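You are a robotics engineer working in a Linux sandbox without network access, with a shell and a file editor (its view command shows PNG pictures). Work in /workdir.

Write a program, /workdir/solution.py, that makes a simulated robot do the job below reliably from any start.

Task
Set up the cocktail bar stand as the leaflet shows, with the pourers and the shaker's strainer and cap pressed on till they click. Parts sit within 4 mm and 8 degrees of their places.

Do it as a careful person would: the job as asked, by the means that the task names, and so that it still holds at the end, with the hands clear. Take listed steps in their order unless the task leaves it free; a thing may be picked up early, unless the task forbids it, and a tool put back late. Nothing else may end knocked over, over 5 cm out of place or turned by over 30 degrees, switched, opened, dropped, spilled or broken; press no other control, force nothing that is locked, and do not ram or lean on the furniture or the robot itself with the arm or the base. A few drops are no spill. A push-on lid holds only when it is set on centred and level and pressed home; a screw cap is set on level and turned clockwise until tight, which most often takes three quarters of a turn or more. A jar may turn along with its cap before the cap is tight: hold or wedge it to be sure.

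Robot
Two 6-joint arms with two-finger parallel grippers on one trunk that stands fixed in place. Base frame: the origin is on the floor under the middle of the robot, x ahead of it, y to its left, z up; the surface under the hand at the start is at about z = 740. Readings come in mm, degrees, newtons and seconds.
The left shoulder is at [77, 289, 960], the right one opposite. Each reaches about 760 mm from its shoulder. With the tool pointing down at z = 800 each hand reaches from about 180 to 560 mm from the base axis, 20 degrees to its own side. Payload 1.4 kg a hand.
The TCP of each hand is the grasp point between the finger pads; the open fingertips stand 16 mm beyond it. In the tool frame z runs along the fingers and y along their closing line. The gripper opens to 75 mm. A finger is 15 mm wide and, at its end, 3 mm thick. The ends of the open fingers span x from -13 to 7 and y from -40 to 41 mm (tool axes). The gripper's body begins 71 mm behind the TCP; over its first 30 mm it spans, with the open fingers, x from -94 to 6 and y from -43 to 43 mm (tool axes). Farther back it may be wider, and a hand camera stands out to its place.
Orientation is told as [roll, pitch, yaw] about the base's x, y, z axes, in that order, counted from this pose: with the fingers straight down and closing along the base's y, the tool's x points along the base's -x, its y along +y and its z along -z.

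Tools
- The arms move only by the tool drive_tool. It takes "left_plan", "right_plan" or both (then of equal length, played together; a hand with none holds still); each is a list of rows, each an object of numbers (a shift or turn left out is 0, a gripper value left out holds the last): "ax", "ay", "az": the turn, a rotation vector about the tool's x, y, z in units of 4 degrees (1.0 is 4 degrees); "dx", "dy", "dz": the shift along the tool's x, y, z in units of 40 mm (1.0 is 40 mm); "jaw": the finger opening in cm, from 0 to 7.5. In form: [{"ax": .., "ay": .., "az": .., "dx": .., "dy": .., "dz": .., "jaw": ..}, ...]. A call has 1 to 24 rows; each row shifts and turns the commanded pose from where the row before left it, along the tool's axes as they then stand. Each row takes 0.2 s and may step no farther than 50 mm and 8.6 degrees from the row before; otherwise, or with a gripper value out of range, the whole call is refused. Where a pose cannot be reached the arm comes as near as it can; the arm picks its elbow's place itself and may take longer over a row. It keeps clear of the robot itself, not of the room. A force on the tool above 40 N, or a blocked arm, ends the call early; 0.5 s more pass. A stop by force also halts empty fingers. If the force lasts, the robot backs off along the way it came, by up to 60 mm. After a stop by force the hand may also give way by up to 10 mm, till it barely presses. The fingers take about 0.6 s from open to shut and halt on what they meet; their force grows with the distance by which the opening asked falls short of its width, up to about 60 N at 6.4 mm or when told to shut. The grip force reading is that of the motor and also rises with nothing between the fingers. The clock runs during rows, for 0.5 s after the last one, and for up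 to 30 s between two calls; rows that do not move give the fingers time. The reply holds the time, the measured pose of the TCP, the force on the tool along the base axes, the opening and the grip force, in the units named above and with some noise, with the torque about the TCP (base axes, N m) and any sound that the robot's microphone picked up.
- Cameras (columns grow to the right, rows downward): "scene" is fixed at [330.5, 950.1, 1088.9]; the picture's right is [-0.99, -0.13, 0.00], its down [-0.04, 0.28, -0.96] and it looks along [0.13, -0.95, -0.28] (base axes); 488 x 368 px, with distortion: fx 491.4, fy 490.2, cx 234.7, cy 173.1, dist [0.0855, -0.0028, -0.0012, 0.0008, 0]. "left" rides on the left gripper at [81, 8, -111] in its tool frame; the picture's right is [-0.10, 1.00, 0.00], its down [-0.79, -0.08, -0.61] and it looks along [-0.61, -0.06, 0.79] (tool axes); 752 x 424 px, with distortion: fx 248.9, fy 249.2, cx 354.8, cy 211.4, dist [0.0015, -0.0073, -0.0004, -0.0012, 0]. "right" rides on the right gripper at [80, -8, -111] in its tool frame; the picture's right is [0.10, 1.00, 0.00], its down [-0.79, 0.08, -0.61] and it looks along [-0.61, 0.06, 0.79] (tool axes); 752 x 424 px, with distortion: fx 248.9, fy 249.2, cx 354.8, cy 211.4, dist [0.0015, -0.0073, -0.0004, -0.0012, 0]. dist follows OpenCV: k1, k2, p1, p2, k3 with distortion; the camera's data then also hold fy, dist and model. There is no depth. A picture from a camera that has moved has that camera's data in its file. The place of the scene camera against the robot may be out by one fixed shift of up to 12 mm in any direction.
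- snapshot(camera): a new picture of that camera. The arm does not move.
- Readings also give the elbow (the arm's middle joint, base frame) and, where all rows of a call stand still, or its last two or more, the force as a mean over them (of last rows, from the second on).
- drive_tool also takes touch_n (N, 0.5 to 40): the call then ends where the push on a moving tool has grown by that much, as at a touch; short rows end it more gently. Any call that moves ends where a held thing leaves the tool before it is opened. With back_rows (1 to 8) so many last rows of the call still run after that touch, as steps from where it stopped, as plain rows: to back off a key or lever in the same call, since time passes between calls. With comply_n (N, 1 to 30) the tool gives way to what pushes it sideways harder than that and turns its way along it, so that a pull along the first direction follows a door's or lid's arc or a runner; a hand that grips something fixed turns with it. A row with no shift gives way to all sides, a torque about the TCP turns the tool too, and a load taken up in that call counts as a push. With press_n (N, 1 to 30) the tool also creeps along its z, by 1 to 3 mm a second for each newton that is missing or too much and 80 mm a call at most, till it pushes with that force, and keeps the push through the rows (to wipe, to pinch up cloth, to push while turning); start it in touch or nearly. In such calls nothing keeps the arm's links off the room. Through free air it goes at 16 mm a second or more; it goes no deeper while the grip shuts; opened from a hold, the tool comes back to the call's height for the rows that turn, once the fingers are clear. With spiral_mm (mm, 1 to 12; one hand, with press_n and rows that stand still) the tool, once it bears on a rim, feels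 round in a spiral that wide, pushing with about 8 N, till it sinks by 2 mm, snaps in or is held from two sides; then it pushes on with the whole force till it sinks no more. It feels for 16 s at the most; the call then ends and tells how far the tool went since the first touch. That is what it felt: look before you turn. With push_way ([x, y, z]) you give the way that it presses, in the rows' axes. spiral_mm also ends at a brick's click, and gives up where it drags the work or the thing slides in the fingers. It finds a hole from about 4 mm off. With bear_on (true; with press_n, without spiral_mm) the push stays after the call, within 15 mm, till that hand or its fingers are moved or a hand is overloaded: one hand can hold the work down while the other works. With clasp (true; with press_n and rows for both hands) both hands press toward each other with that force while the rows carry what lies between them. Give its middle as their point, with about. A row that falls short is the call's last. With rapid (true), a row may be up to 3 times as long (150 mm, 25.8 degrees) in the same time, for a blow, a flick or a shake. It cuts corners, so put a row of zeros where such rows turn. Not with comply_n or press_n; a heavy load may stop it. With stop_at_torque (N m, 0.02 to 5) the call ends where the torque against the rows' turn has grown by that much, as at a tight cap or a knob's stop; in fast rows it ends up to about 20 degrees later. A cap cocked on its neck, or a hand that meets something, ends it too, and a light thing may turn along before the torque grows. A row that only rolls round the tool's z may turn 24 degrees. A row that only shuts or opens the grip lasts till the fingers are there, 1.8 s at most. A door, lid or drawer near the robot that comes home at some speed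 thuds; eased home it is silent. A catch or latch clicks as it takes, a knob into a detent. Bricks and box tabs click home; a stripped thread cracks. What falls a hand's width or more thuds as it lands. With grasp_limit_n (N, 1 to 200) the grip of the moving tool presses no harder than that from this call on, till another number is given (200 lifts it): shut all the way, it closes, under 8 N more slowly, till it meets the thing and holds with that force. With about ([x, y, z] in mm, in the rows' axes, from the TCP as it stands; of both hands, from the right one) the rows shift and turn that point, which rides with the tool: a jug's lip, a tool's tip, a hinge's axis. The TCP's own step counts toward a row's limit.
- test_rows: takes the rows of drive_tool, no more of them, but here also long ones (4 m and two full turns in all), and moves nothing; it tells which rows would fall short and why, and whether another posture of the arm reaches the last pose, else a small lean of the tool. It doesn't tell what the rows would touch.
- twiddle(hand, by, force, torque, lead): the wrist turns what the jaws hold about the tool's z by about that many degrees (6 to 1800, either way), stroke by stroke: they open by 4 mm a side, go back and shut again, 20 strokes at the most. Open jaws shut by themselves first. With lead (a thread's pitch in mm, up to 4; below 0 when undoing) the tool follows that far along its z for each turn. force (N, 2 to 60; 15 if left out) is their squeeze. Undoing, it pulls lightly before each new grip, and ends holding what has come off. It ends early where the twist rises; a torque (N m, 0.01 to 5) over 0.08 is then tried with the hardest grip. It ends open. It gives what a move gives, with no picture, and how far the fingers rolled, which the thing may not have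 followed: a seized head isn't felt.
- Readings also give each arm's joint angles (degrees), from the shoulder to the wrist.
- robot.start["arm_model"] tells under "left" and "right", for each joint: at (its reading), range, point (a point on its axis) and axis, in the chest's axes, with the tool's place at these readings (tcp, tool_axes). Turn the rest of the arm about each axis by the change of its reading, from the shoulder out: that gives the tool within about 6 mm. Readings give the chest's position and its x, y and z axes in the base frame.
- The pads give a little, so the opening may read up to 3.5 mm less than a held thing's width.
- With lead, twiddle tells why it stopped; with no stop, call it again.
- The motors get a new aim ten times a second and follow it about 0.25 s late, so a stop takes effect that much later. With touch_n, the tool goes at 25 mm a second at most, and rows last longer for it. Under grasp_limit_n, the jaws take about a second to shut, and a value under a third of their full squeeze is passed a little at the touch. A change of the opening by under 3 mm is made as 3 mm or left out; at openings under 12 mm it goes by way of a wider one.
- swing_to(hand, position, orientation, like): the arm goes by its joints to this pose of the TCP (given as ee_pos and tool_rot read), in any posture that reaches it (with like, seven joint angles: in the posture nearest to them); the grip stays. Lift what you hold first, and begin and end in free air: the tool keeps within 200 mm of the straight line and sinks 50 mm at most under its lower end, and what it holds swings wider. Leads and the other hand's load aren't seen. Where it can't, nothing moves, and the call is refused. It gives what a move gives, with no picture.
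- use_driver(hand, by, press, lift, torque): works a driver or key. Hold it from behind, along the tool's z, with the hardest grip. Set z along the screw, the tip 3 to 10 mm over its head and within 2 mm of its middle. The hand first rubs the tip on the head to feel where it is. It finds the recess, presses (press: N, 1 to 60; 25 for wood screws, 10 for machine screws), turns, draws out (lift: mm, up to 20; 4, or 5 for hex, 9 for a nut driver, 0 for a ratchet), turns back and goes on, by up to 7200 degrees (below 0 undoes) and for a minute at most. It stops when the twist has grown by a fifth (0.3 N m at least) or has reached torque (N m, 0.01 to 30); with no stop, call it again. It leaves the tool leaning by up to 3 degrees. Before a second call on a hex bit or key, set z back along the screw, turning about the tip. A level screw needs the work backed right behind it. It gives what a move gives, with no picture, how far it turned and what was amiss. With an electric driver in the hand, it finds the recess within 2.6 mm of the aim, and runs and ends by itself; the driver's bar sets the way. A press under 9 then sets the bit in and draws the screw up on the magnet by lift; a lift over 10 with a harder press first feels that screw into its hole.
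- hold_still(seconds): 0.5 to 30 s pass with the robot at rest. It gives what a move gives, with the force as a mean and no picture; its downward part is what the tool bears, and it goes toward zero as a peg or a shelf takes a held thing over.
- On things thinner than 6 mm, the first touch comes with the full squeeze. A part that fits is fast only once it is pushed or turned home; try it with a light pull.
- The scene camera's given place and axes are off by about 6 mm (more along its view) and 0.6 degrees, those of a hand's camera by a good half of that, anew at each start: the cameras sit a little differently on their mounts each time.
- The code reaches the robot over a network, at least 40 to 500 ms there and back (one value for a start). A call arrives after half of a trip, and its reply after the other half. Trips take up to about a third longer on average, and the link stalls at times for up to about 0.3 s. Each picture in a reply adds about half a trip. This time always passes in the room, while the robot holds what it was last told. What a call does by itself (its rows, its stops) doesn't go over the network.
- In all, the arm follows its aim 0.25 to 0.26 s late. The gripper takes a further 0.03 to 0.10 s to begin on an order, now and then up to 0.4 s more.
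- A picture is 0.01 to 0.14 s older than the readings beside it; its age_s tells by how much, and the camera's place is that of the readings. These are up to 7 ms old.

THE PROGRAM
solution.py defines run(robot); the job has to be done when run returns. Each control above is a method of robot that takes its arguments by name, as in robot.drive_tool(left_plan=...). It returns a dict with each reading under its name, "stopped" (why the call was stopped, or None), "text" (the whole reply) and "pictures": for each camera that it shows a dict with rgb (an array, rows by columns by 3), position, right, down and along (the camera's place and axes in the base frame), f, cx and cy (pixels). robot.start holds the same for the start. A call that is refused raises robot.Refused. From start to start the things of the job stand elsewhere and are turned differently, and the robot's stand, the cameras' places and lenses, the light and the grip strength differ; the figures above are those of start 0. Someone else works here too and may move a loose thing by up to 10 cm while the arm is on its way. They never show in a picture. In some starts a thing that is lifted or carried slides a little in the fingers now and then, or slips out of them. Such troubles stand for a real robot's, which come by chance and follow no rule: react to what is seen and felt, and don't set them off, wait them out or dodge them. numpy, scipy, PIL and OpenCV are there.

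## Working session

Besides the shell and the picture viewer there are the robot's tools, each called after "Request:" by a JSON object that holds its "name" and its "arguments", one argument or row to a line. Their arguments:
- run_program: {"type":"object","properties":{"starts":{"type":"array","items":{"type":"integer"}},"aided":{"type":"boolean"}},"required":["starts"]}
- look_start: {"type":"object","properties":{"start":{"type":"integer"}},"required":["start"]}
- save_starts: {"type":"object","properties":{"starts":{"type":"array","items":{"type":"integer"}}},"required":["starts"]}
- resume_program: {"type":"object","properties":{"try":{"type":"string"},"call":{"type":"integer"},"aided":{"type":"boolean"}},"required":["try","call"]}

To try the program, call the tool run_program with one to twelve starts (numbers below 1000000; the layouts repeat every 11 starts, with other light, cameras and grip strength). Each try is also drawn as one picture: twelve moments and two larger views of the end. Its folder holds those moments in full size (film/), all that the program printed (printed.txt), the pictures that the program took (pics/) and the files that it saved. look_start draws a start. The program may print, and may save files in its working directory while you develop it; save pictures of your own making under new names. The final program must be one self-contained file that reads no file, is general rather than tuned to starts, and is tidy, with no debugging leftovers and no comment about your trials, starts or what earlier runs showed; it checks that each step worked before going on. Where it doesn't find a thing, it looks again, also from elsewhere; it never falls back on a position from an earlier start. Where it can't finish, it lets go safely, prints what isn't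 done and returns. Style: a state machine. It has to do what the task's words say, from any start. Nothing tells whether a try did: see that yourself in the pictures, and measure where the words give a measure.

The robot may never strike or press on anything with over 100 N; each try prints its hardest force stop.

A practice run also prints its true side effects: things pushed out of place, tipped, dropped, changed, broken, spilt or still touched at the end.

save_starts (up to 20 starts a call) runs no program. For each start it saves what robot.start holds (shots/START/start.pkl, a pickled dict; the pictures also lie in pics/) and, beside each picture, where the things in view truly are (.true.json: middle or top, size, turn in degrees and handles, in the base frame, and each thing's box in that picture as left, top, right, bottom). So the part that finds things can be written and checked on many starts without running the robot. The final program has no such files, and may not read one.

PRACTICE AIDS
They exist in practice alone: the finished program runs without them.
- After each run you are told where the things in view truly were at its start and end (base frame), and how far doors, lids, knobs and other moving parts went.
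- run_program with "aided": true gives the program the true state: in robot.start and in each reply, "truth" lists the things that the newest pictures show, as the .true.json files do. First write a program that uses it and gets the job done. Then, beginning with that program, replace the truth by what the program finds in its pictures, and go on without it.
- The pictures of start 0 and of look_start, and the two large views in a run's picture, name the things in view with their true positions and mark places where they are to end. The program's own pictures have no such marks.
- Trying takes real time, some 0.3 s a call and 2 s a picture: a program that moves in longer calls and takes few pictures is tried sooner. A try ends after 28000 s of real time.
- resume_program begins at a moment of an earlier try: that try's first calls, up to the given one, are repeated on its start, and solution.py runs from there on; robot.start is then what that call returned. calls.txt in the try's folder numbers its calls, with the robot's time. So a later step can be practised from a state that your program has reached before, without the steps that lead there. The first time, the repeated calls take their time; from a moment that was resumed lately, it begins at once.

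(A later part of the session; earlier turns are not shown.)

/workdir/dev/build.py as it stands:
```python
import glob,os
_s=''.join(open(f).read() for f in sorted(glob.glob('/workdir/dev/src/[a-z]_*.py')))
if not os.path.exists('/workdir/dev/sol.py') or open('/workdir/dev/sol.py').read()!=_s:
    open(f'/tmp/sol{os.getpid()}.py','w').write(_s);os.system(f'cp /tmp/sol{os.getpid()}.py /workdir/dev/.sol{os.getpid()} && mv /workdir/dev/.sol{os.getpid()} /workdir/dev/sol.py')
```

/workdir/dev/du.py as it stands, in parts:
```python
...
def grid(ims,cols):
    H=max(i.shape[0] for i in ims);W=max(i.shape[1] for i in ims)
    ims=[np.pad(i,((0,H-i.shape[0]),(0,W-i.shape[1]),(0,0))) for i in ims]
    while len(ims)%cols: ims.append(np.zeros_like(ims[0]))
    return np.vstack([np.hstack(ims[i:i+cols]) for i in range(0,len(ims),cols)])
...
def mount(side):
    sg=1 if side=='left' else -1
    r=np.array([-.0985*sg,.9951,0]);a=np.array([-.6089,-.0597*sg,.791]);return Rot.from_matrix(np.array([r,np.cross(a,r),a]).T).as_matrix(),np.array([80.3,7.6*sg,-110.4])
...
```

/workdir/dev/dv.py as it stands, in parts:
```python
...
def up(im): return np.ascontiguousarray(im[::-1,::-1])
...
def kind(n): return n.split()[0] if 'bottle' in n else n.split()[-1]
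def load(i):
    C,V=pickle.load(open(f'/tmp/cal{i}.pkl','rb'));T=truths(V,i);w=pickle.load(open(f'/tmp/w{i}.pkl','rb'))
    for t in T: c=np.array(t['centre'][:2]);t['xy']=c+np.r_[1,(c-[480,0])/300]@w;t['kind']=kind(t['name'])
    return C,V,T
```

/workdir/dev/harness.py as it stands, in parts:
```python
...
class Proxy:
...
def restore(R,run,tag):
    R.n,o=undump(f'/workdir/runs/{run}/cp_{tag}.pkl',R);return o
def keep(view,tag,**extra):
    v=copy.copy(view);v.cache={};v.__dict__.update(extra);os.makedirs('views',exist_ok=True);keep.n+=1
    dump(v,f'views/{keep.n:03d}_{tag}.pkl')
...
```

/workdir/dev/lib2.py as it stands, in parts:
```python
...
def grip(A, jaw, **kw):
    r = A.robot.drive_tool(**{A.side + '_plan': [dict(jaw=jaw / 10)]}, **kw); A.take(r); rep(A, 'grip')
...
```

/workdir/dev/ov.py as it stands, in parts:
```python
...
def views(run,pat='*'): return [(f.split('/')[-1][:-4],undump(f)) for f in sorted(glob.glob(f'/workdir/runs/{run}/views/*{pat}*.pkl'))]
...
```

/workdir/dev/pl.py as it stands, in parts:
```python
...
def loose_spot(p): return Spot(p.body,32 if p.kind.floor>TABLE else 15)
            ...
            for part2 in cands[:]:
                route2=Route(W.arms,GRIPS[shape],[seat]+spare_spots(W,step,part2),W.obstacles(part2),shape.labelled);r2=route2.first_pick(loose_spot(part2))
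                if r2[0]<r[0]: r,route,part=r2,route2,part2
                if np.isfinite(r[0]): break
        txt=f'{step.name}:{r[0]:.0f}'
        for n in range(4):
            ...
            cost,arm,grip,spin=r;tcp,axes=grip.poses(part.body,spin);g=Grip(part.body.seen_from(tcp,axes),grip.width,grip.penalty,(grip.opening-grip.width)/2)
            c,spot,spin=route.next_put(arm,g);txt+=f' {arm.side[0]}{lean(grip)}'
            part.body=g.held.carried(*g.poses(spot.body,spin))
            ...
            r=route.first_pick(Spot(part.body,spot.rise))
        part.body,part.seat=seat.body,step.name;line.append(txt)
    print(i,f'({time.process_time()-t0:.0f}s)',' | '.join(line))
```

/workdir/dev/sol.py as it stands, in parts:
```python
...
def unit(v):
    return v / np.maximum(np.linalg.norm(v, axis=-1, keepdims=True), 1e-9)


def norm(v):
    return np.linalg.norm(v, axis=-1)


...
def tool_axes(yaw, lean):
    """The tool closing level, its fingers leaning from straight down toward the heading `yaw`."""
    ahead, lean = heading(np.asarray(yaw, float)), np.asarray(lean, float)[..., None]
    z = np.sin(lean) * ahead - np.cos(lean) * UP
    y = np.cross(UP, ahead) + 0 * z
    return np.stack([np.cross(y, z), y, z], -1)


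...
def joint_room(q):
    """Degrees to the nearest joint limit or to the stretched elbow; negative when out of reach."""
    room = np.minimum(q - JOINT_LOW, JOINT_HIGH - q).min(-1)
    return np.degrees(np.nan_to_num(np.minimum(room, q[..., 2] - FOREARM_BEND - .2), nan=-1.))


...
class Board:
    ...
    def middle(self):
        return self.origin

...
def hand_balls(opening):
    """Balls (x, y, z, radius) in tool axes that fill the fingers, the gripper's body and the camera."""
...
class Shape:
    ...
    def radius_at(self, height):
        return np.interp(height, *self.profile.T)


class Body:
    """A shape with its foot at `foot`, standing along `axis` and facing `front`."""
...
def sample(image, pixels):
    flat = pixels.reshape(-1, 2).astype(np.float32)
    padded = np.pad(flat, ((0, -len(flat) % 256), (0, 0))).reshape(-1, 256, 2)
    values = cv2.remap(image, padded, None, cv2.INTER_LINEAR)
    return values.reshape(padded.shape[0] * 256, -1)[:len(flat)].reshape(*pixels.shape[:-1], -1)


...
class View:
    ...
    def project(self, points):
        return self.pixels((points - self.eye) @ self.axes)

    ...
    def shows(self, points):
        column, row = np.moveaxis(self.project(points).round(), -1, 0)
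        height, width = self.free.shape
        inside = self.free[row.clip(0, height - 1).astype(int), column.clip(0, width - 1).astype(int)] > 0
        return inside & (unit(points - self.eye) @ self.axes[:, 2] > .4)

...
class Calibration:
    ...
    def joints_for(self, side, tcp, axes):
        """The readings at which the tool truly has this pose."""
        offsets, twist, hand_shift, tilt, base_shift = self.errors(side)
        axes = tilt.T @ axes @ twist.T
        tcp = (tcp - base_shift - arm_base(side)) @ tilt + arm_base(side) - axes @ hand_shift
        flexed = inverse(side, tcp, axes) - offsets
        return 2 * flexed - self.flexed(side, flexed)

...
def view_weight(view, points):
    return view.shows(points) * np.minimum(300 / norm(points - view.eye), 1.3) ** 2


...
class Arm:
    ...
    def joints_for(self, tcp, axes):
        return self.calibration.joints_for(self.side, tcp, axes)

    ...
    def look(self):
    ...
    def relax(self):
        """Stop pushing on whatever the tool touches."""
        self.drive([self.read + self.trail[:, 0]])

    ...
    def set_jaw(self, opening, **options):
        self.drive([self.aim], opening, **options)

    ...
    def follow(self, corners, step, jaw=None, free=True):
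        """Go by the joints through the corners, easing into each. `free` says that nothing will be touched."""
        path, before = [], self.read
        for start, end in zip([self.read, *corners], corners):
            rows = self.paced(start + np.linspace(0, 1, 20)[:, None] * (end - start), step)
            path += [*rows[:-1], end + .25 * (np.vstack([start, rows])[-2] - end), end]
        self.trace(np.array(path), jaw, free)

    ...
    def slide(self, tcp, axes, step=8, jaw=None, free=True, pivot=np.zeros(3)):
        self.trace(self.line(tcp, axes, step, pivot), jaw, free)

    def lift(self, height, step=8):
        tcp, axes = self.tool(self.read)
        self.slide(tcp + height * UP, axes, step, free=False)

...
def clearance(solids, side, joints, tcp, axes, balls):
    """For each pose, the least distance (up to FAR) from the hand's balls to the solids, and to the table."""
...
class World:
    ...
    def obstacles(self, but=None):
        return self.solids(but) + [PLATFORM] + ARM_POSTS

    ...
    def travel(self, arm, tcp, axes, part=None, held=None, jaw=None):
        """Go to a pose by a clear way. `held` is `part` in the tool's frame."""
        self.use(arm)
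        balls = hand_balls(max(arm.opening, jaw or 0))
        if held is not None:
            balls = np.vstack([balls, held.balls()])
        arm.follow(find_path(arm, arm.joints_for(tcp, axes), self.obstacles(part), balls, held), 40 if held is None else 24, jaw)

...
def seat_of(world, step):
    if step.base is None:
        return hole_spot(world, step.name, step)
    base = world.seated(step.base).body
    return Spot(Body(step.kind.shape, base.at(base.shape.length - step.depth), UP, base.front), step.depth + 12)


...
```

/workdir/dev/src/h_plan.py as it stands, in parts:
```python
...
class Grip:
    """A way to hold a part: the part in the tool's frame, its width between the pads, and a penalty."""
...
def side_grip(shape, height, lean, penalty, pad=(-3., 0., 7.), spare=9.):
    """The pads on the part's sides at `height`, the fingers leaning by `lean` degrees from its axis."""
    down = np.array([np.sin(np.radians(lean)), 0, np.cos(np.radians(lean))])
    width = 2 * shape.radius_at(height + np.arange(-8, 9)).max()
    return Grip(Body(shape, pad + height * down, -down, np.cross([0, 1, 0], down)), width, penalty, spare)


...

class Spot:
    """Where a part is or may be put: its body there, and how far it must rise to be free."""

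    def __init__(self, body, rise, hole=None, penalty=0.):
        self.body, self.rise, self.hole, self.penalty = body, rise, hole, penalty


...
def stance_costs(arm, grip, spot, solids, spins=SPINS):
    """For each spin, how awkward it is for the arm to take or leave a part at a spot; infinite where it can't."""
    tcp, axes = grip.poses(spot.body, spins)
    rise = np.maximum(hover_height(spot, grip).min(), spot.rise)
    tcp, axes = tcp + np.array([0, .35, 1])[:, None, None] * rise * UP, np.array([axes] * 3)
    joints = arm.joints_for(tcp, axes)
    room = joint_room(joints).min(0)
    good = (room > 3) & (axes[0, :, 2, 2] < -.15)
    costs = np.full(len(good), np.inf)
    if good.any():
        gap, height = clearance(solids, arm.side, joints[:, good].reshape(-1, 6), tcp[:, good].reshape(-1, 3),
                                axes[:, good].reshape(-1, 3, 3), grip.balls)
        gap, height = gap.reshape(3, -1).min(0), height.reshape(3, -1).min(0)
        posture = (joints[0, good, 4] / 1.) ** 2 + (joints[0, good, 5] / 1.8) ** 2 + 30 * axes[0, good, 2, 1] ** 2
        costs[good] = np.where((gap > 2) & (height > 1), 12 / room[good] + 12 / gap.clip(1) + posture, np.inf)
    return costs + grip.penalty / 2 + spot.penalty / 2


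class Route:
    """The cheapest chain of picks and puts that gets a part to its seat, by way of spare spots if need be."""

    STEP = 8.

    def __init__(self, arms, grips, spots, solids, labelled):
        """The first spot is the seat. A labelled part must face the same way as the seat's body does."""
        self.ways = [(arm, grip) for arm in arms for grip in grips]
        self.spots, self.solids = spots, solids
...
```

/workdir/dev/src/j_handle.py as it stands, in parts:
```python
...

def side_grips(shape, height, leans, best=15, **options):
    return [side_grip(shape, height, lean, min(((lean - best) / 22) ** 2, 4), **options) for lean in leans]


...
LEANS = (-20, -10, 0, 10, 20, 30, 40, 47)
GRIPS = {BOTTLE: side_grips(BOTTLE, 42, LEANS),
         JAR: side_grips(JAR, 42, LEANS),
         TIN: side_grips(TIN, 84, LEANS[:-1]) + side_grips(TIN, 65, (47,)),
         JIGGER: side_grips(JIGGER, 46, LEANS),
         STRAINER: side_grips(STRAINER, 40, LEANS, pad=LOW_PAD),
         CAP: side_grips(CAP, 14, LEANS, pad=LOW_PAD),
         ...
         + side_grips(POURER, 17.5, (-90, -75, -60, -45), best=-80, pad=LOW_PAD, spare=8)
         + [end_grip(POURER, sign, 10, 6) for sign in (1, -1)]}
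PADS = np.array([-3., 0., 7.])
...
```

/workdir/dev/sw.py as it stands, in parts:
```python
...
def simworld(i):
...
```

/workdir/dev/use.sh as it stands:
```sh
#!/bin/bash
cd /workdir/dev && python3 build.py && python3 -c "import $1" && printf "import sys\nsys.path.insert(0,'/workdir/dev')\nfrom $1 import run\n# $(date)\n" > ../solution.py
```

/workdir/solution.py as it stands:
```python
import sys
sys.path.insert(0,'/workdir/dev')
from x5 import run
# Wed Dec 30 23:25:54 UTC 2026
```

```bash
cd /workdir/dev; python3 - <<'E'
p='src/h_plan.py';s=open(p).read()
a=s.index('def side_grip');b=s.index('class Spot')
s=s[:a]+'''def side_grip(shape, height, lean, penalty, pad=(-3., 0., 7.), spare=9., skew=0.):
    """The pads on the part's sides at `height`, the fingers leaning by `lean` degrees from its axis."""
    down = np.array([np.sin(np.radians(lean)), np.tan(np.radians(skew)), np.cos(np.radians(lean))])
    width = 2 * shape.radius_at(height + np.arange(-8, 9)).max() + 8 * abs(down[1])
    return Grip(Body(shape, pad + height * unit(down), -unit(down), np.cross([0, 1, 0], down)), width, penalty, spare)


def end_grip(shape, sign, penalty):
    """The pads on the two ends of a short part."""
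    axis = np.array([0., sign, 0.])
    return Grip(Body(shape, [0, 0, 10.5] - axis * shape.length / 2, axis, (1, 0, 0)), shape.length, penalty)


'''+s[b:]
s=s.replace("np.where((gap > 2) & (height > 1), 12 / room[good] + 12 / gap.clip(1) + posture, np.inf)","np.where((gap > 1) & (height > -1), 12 / room[good] + 14 / gap.clip(1) + 2 * (2 - height).clip(0) + posture, np.inf)")
s=s.replace('''class Route:''','''def handiest(arms, grips, spot, solids, count):
    """The few of many grips by which a part in an awkward spot is best taken."""
    costs = np.array([min(stance_costs(arm, grip, spot, solids).min() for arm in arms) for grip in grips])
    return [grips[k] for k in np.argsort(costs)[:count] if np.isfinite(costs[k])]


class Route:''')
open(p,'w').write(s)
p='src/j_handle.py';s=open(p).read()
s=s.replace("TIN: side_grips(TIN, 84, LEANS[:-1]) + side_grips(TIN, 65, (47,)),","TIN: side_grips(TIN, 84, (*LEANS, 53)),")
s=s.replace("[end_grip(POURER, sign, 10, 6) for sign in (1, -1)]}","""[end_grip(POURER, sign, 8) for sign in (1, -1)]}
# Fingertip grips that only serve to fetch a pourer from an awkward spot.
AWKWARD_GRIPS = [side_grip(POURER, 17.5, lean, 4 + depth - 10.5 + (skew / 8) ** 2, (0., 0., depth), 6.5, skew)
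                 for lean in np.r_[-120:-39:7.5, 60:141:7.5] for depth in (10.5, 12.5) for skew in (-20, -10, 0, 10, 20)]""")
open(p,'w').write(s)
s=open('pl.py').read()
s=s.replace("Route(W.arms,GRIPS[shape],[seat]+","Route(W.arms,GRIPS[shape]+(handiest(W.arms,AWKWARD_GRIPS,loose_spot(part2),W.obstacles(part2),3) if shape is POURER else []),[seat]+")
s=s.replace("txt+=f' {arm.side[0]}{lean(grip)}'","txt+=f' {arm.side[0]}{lean(grip)}'+(f'(sk{np.degrees(grip.held.axis[1]):.0f},tilt{axes[2,1]:.2f},gap%.0f,h%.1f)'%tuple(x[0] for x in clearance(W.obstacles(part),arm.side,arm.joints_for(tcp,axes)[None],tcp[None],axes[None],grip.balls)) if n==0 and cost>14 else '')")
s=s.replace("line.append(txt)","line+=[txt]*(cost>6 or '!!' in txt)")
open('pl.py','w').write(s)
E
(python3 pl.py 0 1 2 3 4 5 > /tmp/a.txt &  python3 pl.py 6 7 8 9 10 > /tmp/b.txt; wait); cat /tmp/a.txt /tmp/b.txt
```

```text
0 (15s) 
6 (24s) red pourer:inf!![ 642. -291.  750.]Traceback (most recent call last):
  File "/workdir/dev/pl.py", line 26, in <module>
    part.body,part.seat=seat.body,step.name;line+=[txt]*(cost>6 or '!!' in txt)
                                                  ~~~~~^^~~~~~~~~~~~~~~~~~~~~~~
TypeError: can't multiply sequence by non-int of type 'numpy.bool'
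Traceback (most recent call last):
  File "/workdir/dev/pl.py", line 26, in <module>
    part.body,part.seat=seat.body,step.name;line+=[txt]*(cost>6 or '!!' in txt)
                                                  ~~~~~^^~~~~~~~~~~~~~~~~~~~~~~
TypeError: can't multiply sequence by non-int of type 'numpy.bool'
```

```bash
cd /workdir/dev; sed -i "s/line+=\[txt\]\*(cost>6 or '!!' in txt)/line+=[txt]*int(total>6)/; s/        txt=f'{step.name}:{r\[0\]:.0f}'/        total=r[0];txt=f'{step.name}:{r[0]:.0f}'/" pl.py; (python3 pl.py 0 1 2 3 4 5 > /tmp/a.txt &  python3 pl.py 6 7 8 9 10 > /tmp/b.txt; wait); cat /tmp/a.txt /tmp/b.txt
```

```text
0 (15s) green pourer:17 r120(sk-0,tilt0.04,gap10,h1.0) r70 | red pourer:18 r105(sk-0,tilt-0.13,gap10,h0.1) r70
1 (3s) orange pourer:8 r78 | green pourer:9 r-75 | red pourer:10 r-75
2 (8s) green:14 l10 l30 | red pourer:41 r105(sk-10,tilt0.31,gap1,h-0.6) r70 | tin:9 r53
3 (8s) green:7 l-10 | orange pourer:8 r62 | green pourer:10 r-75 | red pourer:19 r112(sk-0,tilt-0.03,gap6,h2.5) r70
4 (9s) green pourer:10 l-60 | red pourer:17 l-90(sk-0,tilt0.16,gap24,h0.9) r70 | tin:6 r-10
5 (21s) orange pourer:13 r-75 l62 | green pourer:19 r-60(sk-0,tilt-0.06,gap11,h0.6) l62 | red pourer:22 rend(sk57,tilt0.00,gap7,h3.1) r70 | pick 2:14 r47(sk-0,tilt0.00,gap18,h71.8) l20
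6 (24s) orange pourer:20 r-53(sk-0,tilt0.09,gap9,h2.5) l70 | green pourer:12 r-75 l70 | red pourer:inf!![ 642. -291.  750.]
7 (17s) red:11 l-10 | green pourer:13 r-75 l70 | red pourer:inf!![ 637. -392.  750.]
8 (20s) red:14 l40 l20 | orange pourer:7 l-75 | green pourer:27 r-60(sk-10,tilt-0.04,gap5,h1.9) l70 | red pourer:inf!![632.  21. 750.]
9 (10s) red pourer:32 r-82(sk10,tilt0.33,gap7,h-0.3) l78 | pick 1:12 r40 l20
10 (23s) orange pourer:16 l78(sk-0,tilt-0.23,gap3,h-0.7) | green pourer:inf!![629. -18. 750.] | red pourer:inf!![ 724. -260.  750.] | pick 1:13 r47 l20 | pick 2:14 r47 l20
```

```bash
cd /workdir/dev; cat > t.py <<'E'
from sw import *
ims=[]
for i in (6,7,8,10,2,9):
    W=simworld(i);C,V,T=load(i);k=1.1
    X,Y=np.meshgrid(np.arange(780,400,-1/k),np.arange(130,-470,-1/k),indexing='ij');P=np.stack([X,Y,X*0+745],-1)
    w=np.array([view_weight(v,P)*unit(v.eye-P)[...,2]**2*cv2.GaussianBlur(v.shows(P)*1.,(0,0),25)**4 for v in V])**4+1e-12
    im=(sum(sample(v.rgb,v.project(P))*(x[...,None]*[170,130,95]/v.wood) for v,x in zip(V,w))/w.sum(0)[...,None]).clip(0,255).astype(np.uint8)
    px=lambda p:(int((130-p[1])*k),int((780-p[0])*k))
    for b in W.boards:
        c=b.origin+(np.array([[1,1,0],[1,-1,0],[-1,-1,0],[-1,1,0]])*[*b.half,0])@b.axes.T
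        cv2.polylines(im,[np.array([px(p) for p in c])],True,(0,255,255))
    for p in W.parts:
        if p.kind.lies: cv2.arrowedLine(im,px(p.body.foot),px(p.body.at(45)),(255,0,255))
        else: cv2.circle(im,px(p.body.foot),int(p.body.shape.radius*k),(255,255,255));cv2.putText(im,p.kind.name[:4],px(p.body.foot),0,.4,(255,255,255))
    cv2.putText(im,str(i),(5,20),0,.7,(255,255,0));ims.append(im)
jpg(grid(ims,2))
E
python3 t.py
```

```text
(no output)
```

View /workdir/v/a.jpg

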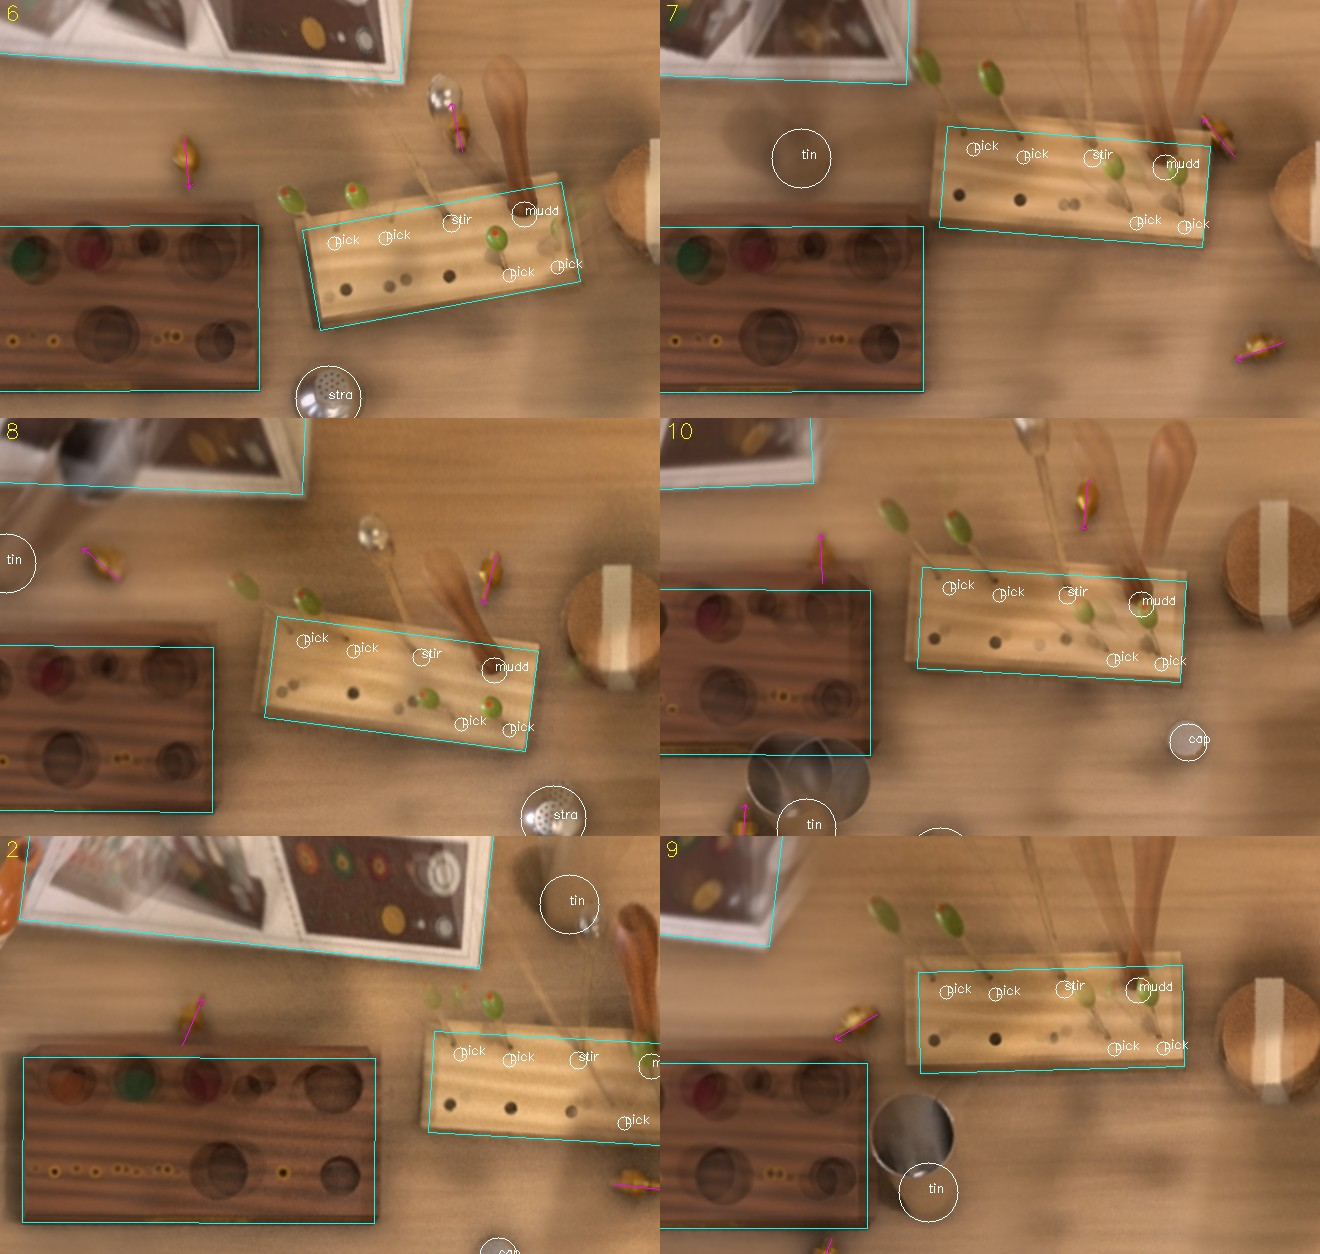

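```bash
cd /workdir/dev; cat > t.py <<'E'
from sw import *
np.set_printoptions(precision=0)
rng=np.random.default_rng(0)
def search(W,part,n=400000):
    body=part.body;c=body.at(17.5);S=W.obstacles(part);out=[]
    A=Rotation.random(n,random_state=1).as_matrix();A=A[(A[:,2,2]<-.55)&(np.abs(A[:,2,1])<.5)]
    for arm in W.arms:
        tcp=c-A@[0,0,12.];q=arm.joints_for(tcp,A);q2=arm.joints_for(tcp+40*UP,A);ok=np.minimum(joint_room(q),joint_room(q2))>2
        if not ok.any(): continue
        a,t,q,q2=A[ok],tcp[ok],q[ok],q2[ok]
        sk=np.degrees(np.arcsin(np.abs(a[:,:,1]@body.axis)))
        for lo,hi,op in ((0,22,32),(22,35,36),(35,50,42),(50,70,50),(70,90,57)):
            m=(sk>=lo)&(sk<hi)
            if not m.any(): continue
            b=hand_balls(op);g,h=clearance(S,arm.side,q[m],t[m],a[m],b);g=np.minimum(g,clearance(S,arm.side,q2[m],t[m]+40*UP,a[m],b)[0])
            s=np.minimum(g,6+6*h);k=s.argmax()
            j=int(np.argmin([clearance([x],arm.side,q[m][k:k+1],t[m][k:k+1],a[m][k:k+1],b)[0][0] for x in S]))
            out.append(f'{arm.side[0]} sk{sk[m][k]:.0f} tilt{np.degrees(np.arcsin(a[m][k,2,1])):.0f} gap{g[k]:.0f}({j if j<3 else ([p.kind.name for p in W.parts if p is not part]+["robot"]*3)[j-3]}) h{h[k]:.1f}')
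    return out
for i,xy in ((2,(610,-45)),(6,(664,-285)),(7,(655,-378)),(8,(647,37)),(8,(633,-316)),(9,(606,-49)),(10,(652,-17)),(10,(701,-257))):
    W=simworld(i)
    for step in STEPS[:3]:
        p=[p for p in W.parts if p.kind is step.kind][0];p.body=seat_of(W,step).body;p.seat=step.name
    part=min(W.parts,key=lambda p:norm(p.body.middle[:2]-xy))
    print(i,xy,' | '.join(search(W,part)))
E
python3 t.py
```

```text
2 (610, -45) l sk16 tilt-5 gap-2(red) h2.1 | l sk24 tilt3 gap-8(orange) h2.6 | l sk40 tilt-15 gap-15(green) h-2.0 | l sk65 tilt13 gap-14(green) h-2.7 | r sk21 tilt1 gap3(red) h3.7 | r sk32 tilt12 gap3(red) h-0.0 | r sk41 tilt10 gap6(0) h0.4 | r sk56 tilt10 gap1(red) h-0.7 | r sk79 tilt11 gap-8(red) h-1.9
6 (664, -285) r sk18 tilt-12 gap8(stirrer) h0.4 | r sk28 tilt-6 gap9(stirrer) h2.1 | r sk36 tilt0 gap4(pick) h4.0 | r sk53 tilt-9 gap4(muddler) h-0.4 | r sk78 tilt7 gap4(1) h-0.3
7 (655, -378) r sk22 tilt11 gap-2(1) h1.7 | r sk30 tilt-14 gap-1(1) h-1.3 | r sk50 tilt9 gap-2(1) h0.8 | r sk53 tilt12 gap0(1) h-1.3 | r sk76 tilt12 gap1(muddler) h-1.6
8 (647, 37) l sk22 tilt-13 gap5(0) h-0.1 | l sk26 tilt-12 gap7(tin) h-0.3 | l sk49 tilt-3 gap9(0) h2.4 | l sk55 tilt-5 gap5(red) h1.4 | l sk81 tilt9 gap-12(red) h-0.8 | r sk9 tilt-12 gap7(0) h-0.0 | r sk32 tilt16 gap-5(0) h-1.6 | r sk44 tilt13 gap-7(0) h-1.4 | r sk51 tilt15 gap-6(0) h-3.3
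8 (633, -316) r sk19 tilt10 gap8(muddler) h1.5 | r sk32 tilt10 gap11(pick) h0.6 | r sk42 tilt3 gap18(muddler) h2.9 | r sk70 tilt3 gap15(muddler) h2.4 | r sk80 tilt-0 gap15(muddler) h3.4
9 (606, -49) l sk21 tilt-9 gap2(0) h0.9 | l sk28 tilt-1 gap3(0) h3.3 | l sk37 tilt-9 gap4(0) h0.3 | l sk55 tilt-9 gap4(0) h-0.5 | l sk72 tilt16 gap-17(0) h-3.6 | r sk22 tilt14 gap7(pick) h0.2 | r sk34 tilt10 gap12(0) h0.9 | r sk49 tilt2 gap19(0) h3.0 | r sk51 tilt3 gap17(0) h2.5 | r sk80 tilt8 gap2(0) h-0.3
10 (652, -17) l sk13 tilt-16 gap-0(0) h-1.0 | l sk28 tilt-14 gap-6(0) h-1.0 | l sk37 tilt1 gap-8(0) h3.1 | l sk54 tilt10 gap-13(0) h-0.8 | l sk72 tilt15 gap-18(0) h-4.3 | r sk4 tilt11 gap0(0) h0.4 | r sk31 tilt14 gap-3(0) h-1.1 | r sk36 tilt11 gap-4(0) h-0.8 | r sk51 tilt2 gap-10(0) h2.5 | r sk71 tilt-10 gap-16(0) h-1.9
10 (701, -257) r sk0 tilt10 gap1(stirrer) h0.7 | r sk23 tilt3 gap-8(muddler) h2.7 | r sk48 tilt2 gap-6(1) h2.1 | r sk60 tilt-6 gap-2(muddler) h-0.3
```

```bash
cd /workdir/dev; cat > t.py <<'E'
from sw import *
ims=[]
for i in range(11):
    W=simworld(i);C,V,T=load(i);k=.3
    X,Y=np.meshgrid(np.arange(950,120,-1/k),np.arange(760,-760,-1/k),indexing='ij');P=np.stack([X,Y,X*0+745],-1)
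    w=np.array([view_weight(v,P)*unit(v.eye-P)[...,2]**2*cv2.GaussianBlur(v.shows(P)*1.,(0,0),7)**4 for v in V])**3+1e-12
    im=(sum(sample(v.rgb,v.project(P))*(x[...,None]*[170,130,95]/v.wood) for v,x in zip(V,w))/w.sum(0)[...,None]).clip(0,255).astype(np.uint8)
    px=lambda p:(int((760-p[1])*k),int((950-p[0])*k))
    for p in W.parts: cv2.circle(im,px(p.body.middle),max(2,int(p.body.shape.radius*k)),(0,255,255))
    cv2.putText(im,str(i),(5,20),0,.7,(255,255,0));ims.append(im)
jpg(grid(ims,3))
E
python3 t.py
```

```text
(no output)
```

View /workdir/v/a.jpg

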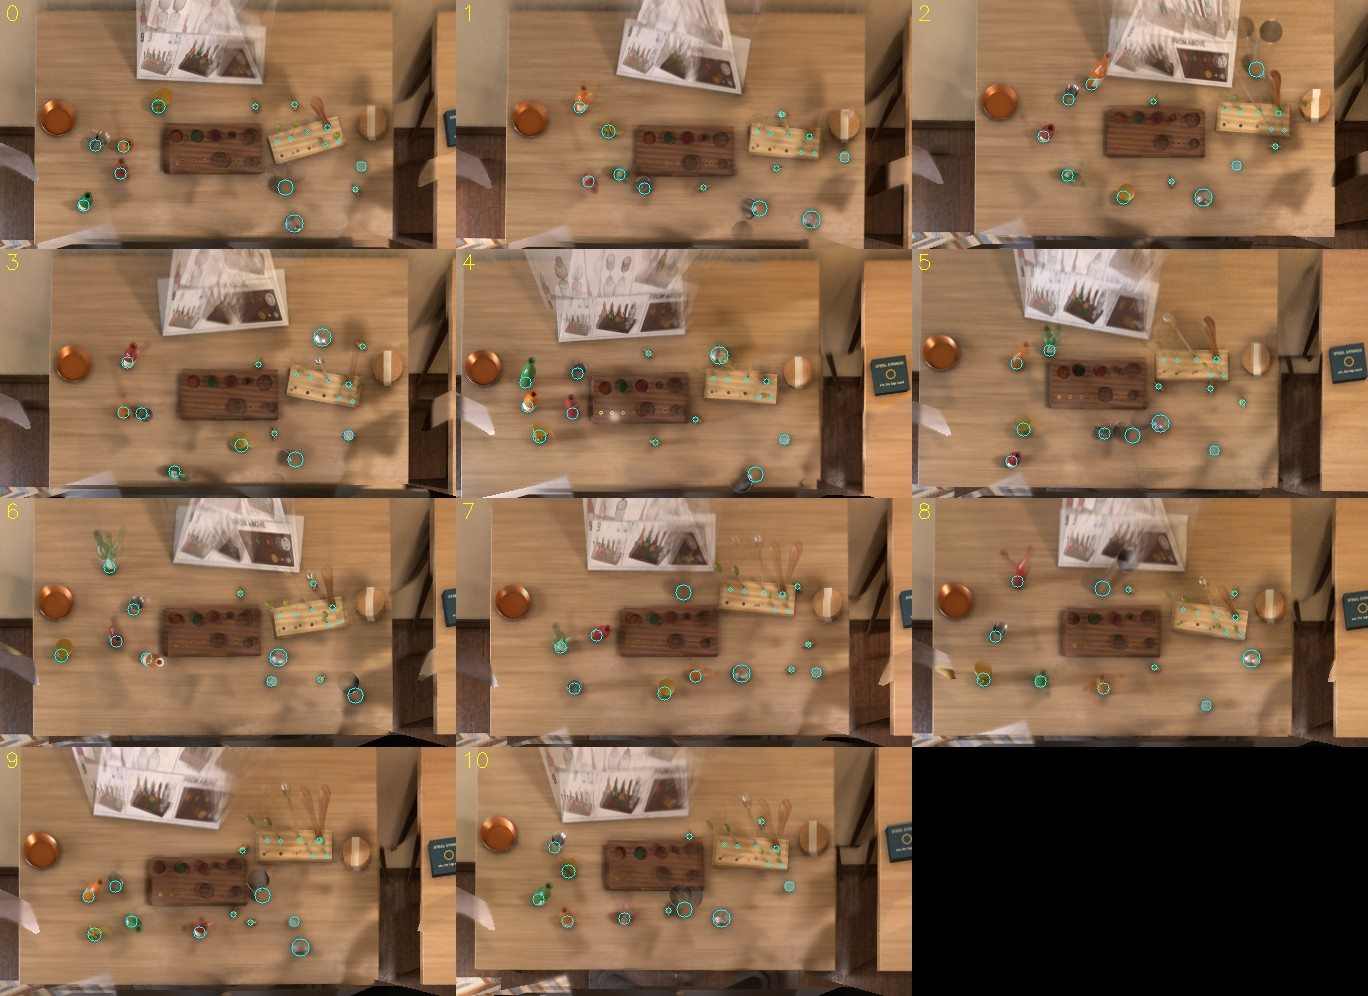

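```bash
cd /workdir/dev; cat > x6.py <<'E'
from x2 import *
def low(arm):
    p,A=arm.pose;b=OPEN_HAND;c=p+b[:,:3]@A.T;d=c[:,2]-b[:,3];k=np.where(np.abs(c[:,0]-447)<70,d,1e4).argmin();return d[k]-770,b[k],np.degrees(np.arctan2(A[0,2],-A[2,2]))
def run(robot):
    R=Proxy(robot);W=restore(R,'012_start4','survey');arm=W.arms[0]
    for lean in (40,55):
        axes=tool_axes(0,np.radians(lean));b=OPEN_HAND[-1];z0=770-((axes@b[:3])[2]-b[3])
        W.travel(arm,np.array([585,230,z0+40]),axes,jaw=10);arm.slide(np.array([585,230,z0+6]),axes,4)
        out=[]
        for d in range(2,-23,-4):
            arm.slide(np.array([585,230,max(z0+d,757)]),axes,2,free=False);g,b,l=low(arm);out.append(f'{max(z0+d,757)-z0:.0f}:{g:.1f}/{l:.0f}/{arm.reply["left_contact_force"][2]:.0f}')
        print(lean,round(z0),b,' '.join(out));arm.relax();arm.lift(50)
    W.travel(arm,np.array([330,140,900.]),tool_axes(-.9,.7),jaw=36)
    other=W.arms[1];other.set_jaw(36)
    p,A=arm.pose;c=p+A@[0,0,-90.]
    for k,(tcp,yaw,lean) in enumerate((((330,-90,900),80,40),((260,-60,960),95,35),((420,-50,930),100,38))):
        axes=tool_axes(np.radians(yaw),np.radians(lean));q=other.joints_for(np.array(tcp,float),axes)
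        if not joint_room(q)>0: print('no',k);continue
        other.follow([q],40);v=other.look();keep(v,'hand',other=arm.pose)
E
./use.sh x6
```

```text
(no output)
```

Request:
{"name": "resume_program", "arguments": {
  "try": "012_start4",
  "call": 65
}}

```text
start 4: the program ran to its end; ended at 147 s after 30 calls; force stops 0; side effects: none; picture: runs/021_start4/film.png
truly, at the start (base frame, mm): orange bitters bottle middle [427.0, 520.0, 787.0], turned -104.0 degrees; green bitters bottle middle [507.0, 527.0, 787.0], turned 113.0 degrees; red bitters bottle middle [405.0, 371.0, 787.0], turned 85.0 degrees; olive pick middle [462.0, -247.0, 789.0], turned -93.0 degrees; olive pick middle [460.0, -291.0, 789.0], turned -93.0 degrees; olive pick middle [523.0, -98.0, 789.0], turned -93.0 degrees; olive pick middle [519.0, -143.0, 789.0], turned -93.0 degrees; steel stirrer middle [519.0, -205.0, 819.0], turned -93.0 degrees; wooden muddler middle [514.0, -272.0, 815.0], turned -93.0 degrees; olive jar middle [325.0, 481.0, 774.0], turned -80.0 degrees; steel jigger middle [536.0, 354.0, 765.0], turned 171.0 degrees; shaker tin middle [204.0, -236.0, 790.0], turned 161.0 degrees; brass pourer middle [606.0, 120.0, 750.0], turned 52.0 degrees; brass pourer middle [308.0, 95.0, 750.0], turned -106.0 degrees; brass pourer middle [385.0, -39.0, 750.0], turned 66.0 degrees; shaker strainer middle [600.0, -115.0, 762.0], turned -104.0 degrees
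truly, at the end (base frame, mm): orange bitters bottle middle [427.0, 520.0, 787.0], turned -104.0 degrees; green bitters bottle middle [507.0, 527.0, 787.0], turned 113.0 degrees; red bitters bottle middle [405.0, 371.0, 787.0], turned 85.0 degrees; olive pick middle [462.0, -247.0, 789.0], turned -93.0 degrees; olive pick middle [460.0, -291.0, 789.0], turned -93.0 degrees; olive pick middle [523.0, -98.0, 789.0], turned -93.0 degrees; olive pick middle [519.0, -143.0, 789.0], turned -93.0 degrees; steel stirrer middle [519.0, -205.0, 819.0], turned -93.0 degrees; wooden muddler middle [514.0, -272.0, 815.0], turned -93.0 degrees; olive jar middle [325.0, 481.0, 774.0], turned -80.0 degrees; steel jigger middle [536.0, 354.0, 765.0], turned 171.0 degrees; shaker tin middle [204.0, -236.0, 790.0], turned 161.0 degrees; brass pourer middle [606.0, 120.0, 750.0], turned 52.0 degrees; brass pourer middle [308.0, 95.0, 750.0], turned -106.0 degrees; brass pourer middle [385.0, -39.0, 750.0], turned 66.0 degrees; shaker strainer middle [600.0, -115.0, 762.0], turned -104.0 degrees
40 757 [  86.    0. -121.   24.] 2:2.8/40/1 0:2.0/40/1 0:1.9/40/2 0:1.9/41/2 0:1.9/41/2 0:2.2/40/1 0:2.3/40/1
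55 795 [  86.    0. -121.   24.] 2:4.5/55/2 -2:0.4/55/2 -6:-4.7/55/2 -10:-8.3/55/2 -14:-11.5/55/2 -18:-11.6/56/6 -22:-11.4/56/9
```

```bash
cd /workdir/dev; cat > t.py <<'E'
from ov import *
ims=[]
for name,v in views('021_start4'):
    p,A=v.other;b=hand_balls(36);c=p+b[:,:3]@A.T
    im=((v.rgb/255.)**.6*255).astype(np.uint8);raw=im.copy()
    for x,r in zip(c,b[:,3]):
        if r>9:
            w=unit(x-v.eye);s=unit(np.cross(w,UP));t=np.cross(w,s);a=np.linspace(0,6.3,40)[:,None]
            cv2.polylines(im,[v.project(x+r*(np.cos(a)*s+np.sin(a)*t)).round().astype(np.int32)],True,(0,255,255))
    ims+=[up(raw)[:,40:720],up(im)[:,40:720]]
jpg(grid(ims,2));print(len(ims))
E
python3 t.py
```

```text
6
```

View /workdir/v/a.jpg

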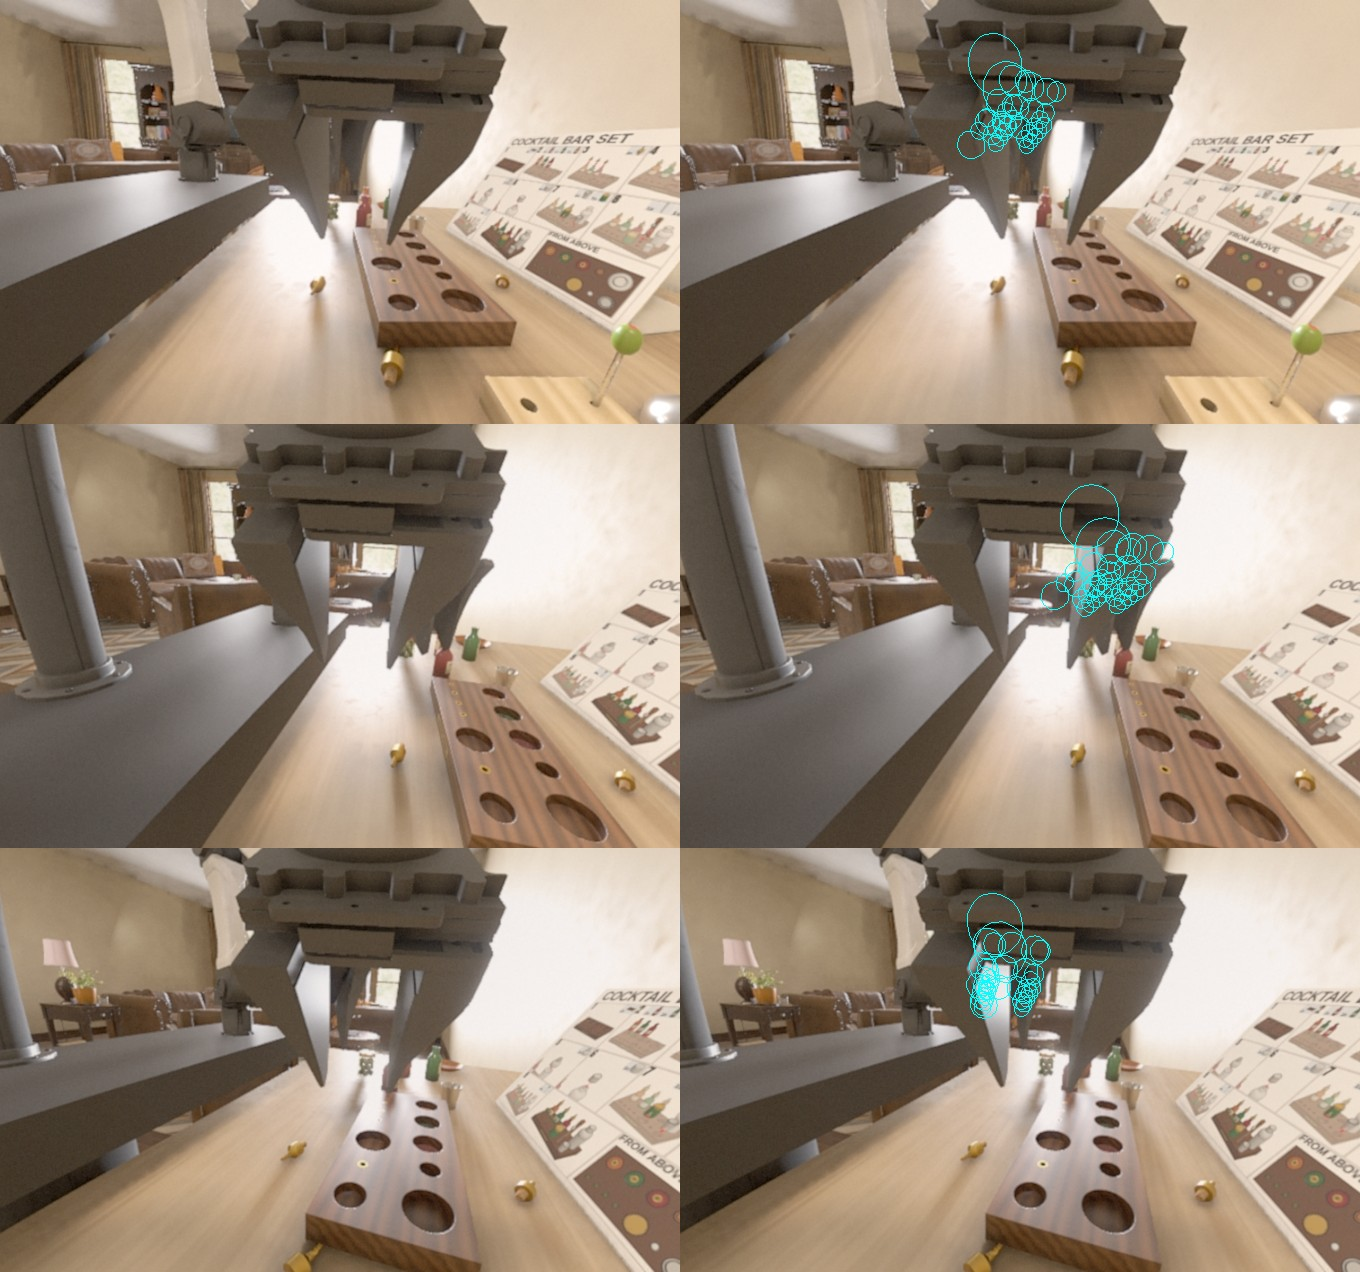

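```bash
cd /workdir/dev; cat > x6.py <<'E'
from x2 import *
def run(robot):
    R=Proxy(robot);W=restore(R,'012_start4','survey');arm,other=W.arms
    W.travel(arm,np.array([380,0,850.]),tool_axes(.5,0.),jaw=36)
    p,A=arm.pose;c=p+A@[50,0,-121.];print(c)
    for k,(yaw,lean,d) in enumerate(((90,55,200),(60,60,220),(40,20,230),(110,30,220))):
        axes=tool_axes(np.radians(yaw),np.radians(lean));eye=c-d*(axes@unit(np.array([-.35,-.62,1])));tcp=eye-axes@W.calibration.mount['right'][0]
        q=other.joints_for(tcp,axes)
        if not joint_room(q)>0: print('no',k,tcp);continue
        try: other.follow([q],40)
        except Trouble as e: print(e)
        v=other.look();keep(v,'hand',other=arm.pose)
E
./use.sh x6
```

```text
(no output)
```

Request:
{"name": "resume_program", "arguments": {
  "try": "012_start4",
  "call": 65
}}

```text
start 4: the program ran to its end; ended at 118 s after 10 calls; force stops 0; side effects: none; picture: runs/022_start4/film.png
truly, at the start (base frame, mm): orange bitters bottle middle [427.0, 520.0, 787.0], turned -104.0 degrees; green bitters bottle middle [507.0, 527.0, 787.0], turned 113.0 degrees; red bitters bottle middle [405.0, 371.0, 787.0], turned 85.0 degrees; olive pick middle [462.0, -247.0, 789.0], turned -93.0 degrees; olive pick middle [460.0, -291.0, 789.0], turned -93.0 degrees; olive pick middle [523.0, -98.0, 789.0], turned -93.0 degrees; olive pick middle [519.0, -143.0, 789.0], turned -93.0 degrees; steel stirrer middle [519.0, -205.0, 819.0], turned -93.0 degrees; wooden muddler middle [514.0, -272.0, 815.0], turned -93.0 degrees; olive jar middle [325.0, 481.0, 774.0], turned -80.0 degrees; steel jigger middle [536.0, 354.0, 765.0], turned 171.0 degrees; shaker tin middle [204.0, -236.0,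 790.0], turned 161.0 degrees; brass pourer middle [606.0, 120.0, 750.0], turned 52.0 degrees; brass pourer middle [308.0, 95.0, 750.0], turned -106.0 degrees; brass pourer middle [385.0, -39.0, 750.0], turned 66.0 degrees; shaker strainer middle [600.0, -115.0, 762.0], turned -104.0 degrees
truly, at the end (base frame, mm): orange bitters bottle middle [427.0, 520.0, 787.0], turned -104.0 degrees; green bitters bottle middle [507.0, 527.0, 787.0], turned 113.0 degrees; red bitters bottle middle [405.0, 371.0, 787.0], turned 85.0 degrees; olive pick middle [462.0, -247.0, 789.0], turned -93.0 degrees; olive pick middle [460.0, -291.0, 789.0], turned -93.0 degrees; olive pick middle [523.0, -98.0, 789.0], turned -93.0 degrees; olive pick middle [519.0, -143.0, 789.0], turned -93.0 degrees; steel stirrer middle [519.0, -205.0, 819.0], turned -93.0 degrees; wooden muddler middle [514.0, -272.0, 815.0], turned -93.0 degrees; olive jar middle [325.0, 481.0, 774.0], turned -80.0 degrees; steel jigger middle [536.0, 354.0, 765.0], turned 171.0 degrees; shaker tin middle [204.0, -236.0, 790.0], turned 161.0 degrees; brass pourer middle [606.0, 120.0, 750.0], turned 52.0 degrees; brass pourer middle [308.0, 95.0, 750.0], turned -106.0 degrees; brass pourer middle [385.0, -39.0, 750.0], turned 66.0 degrees; shaker strainer middle [600.0, -115.0, 762.0], turned -104.0 degrees
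[333.  -25.1 972.2]
   ! call 71 drive_tool {'right hand out of reach, approached as far as the arm can': 'row 4 (row 4: the arm would meet the other arm; short by 8.0 mm and 3.0 degrees)'}
the right arm stopped: right hand out of reach, approached as far as the arm can
```

```bash
cd /workdir/dev; cat > t.py <<'E'
from ov import *
ims=[]
for name,v in views('022_start4'):
    p,A=v.other;b=hand_balls(36);c=p+b[:,:3]@A.T
    raw=cv2.resize(((v.rgb/255.)**.6*255).astype(np.uint8),None,fx=2,fy=2,interpolation=cv2.INTER_CUBIC);im=raw.copy()
    for x,r in zip(c,b[:,3]):
        if r>11:
            w=unit(x-v.eye);s=unit(np.cross(w,UP));t=np.cross(w,s);a=np.linspace(0,6.3,40)[:,None]
            cv2.polylines(im,[(2*v.project(x+r*(np.cos(a)*s+np.sin(a)*t))).round().astype(np.int32)],True,(0,255,255))
    u=(2*v.project(p+A@[20,0,-100.])).astype(int);x0=int(np.clip(u[0]-250,0,1004));y0=int(np.clip(u[1]-250,0,348))
    ims+=[up(im[y0:y0+500,x0:x0+500])]
jpg(grid(ims,2));print(len(ims))
E
python3 t.py
```

```text
4
```

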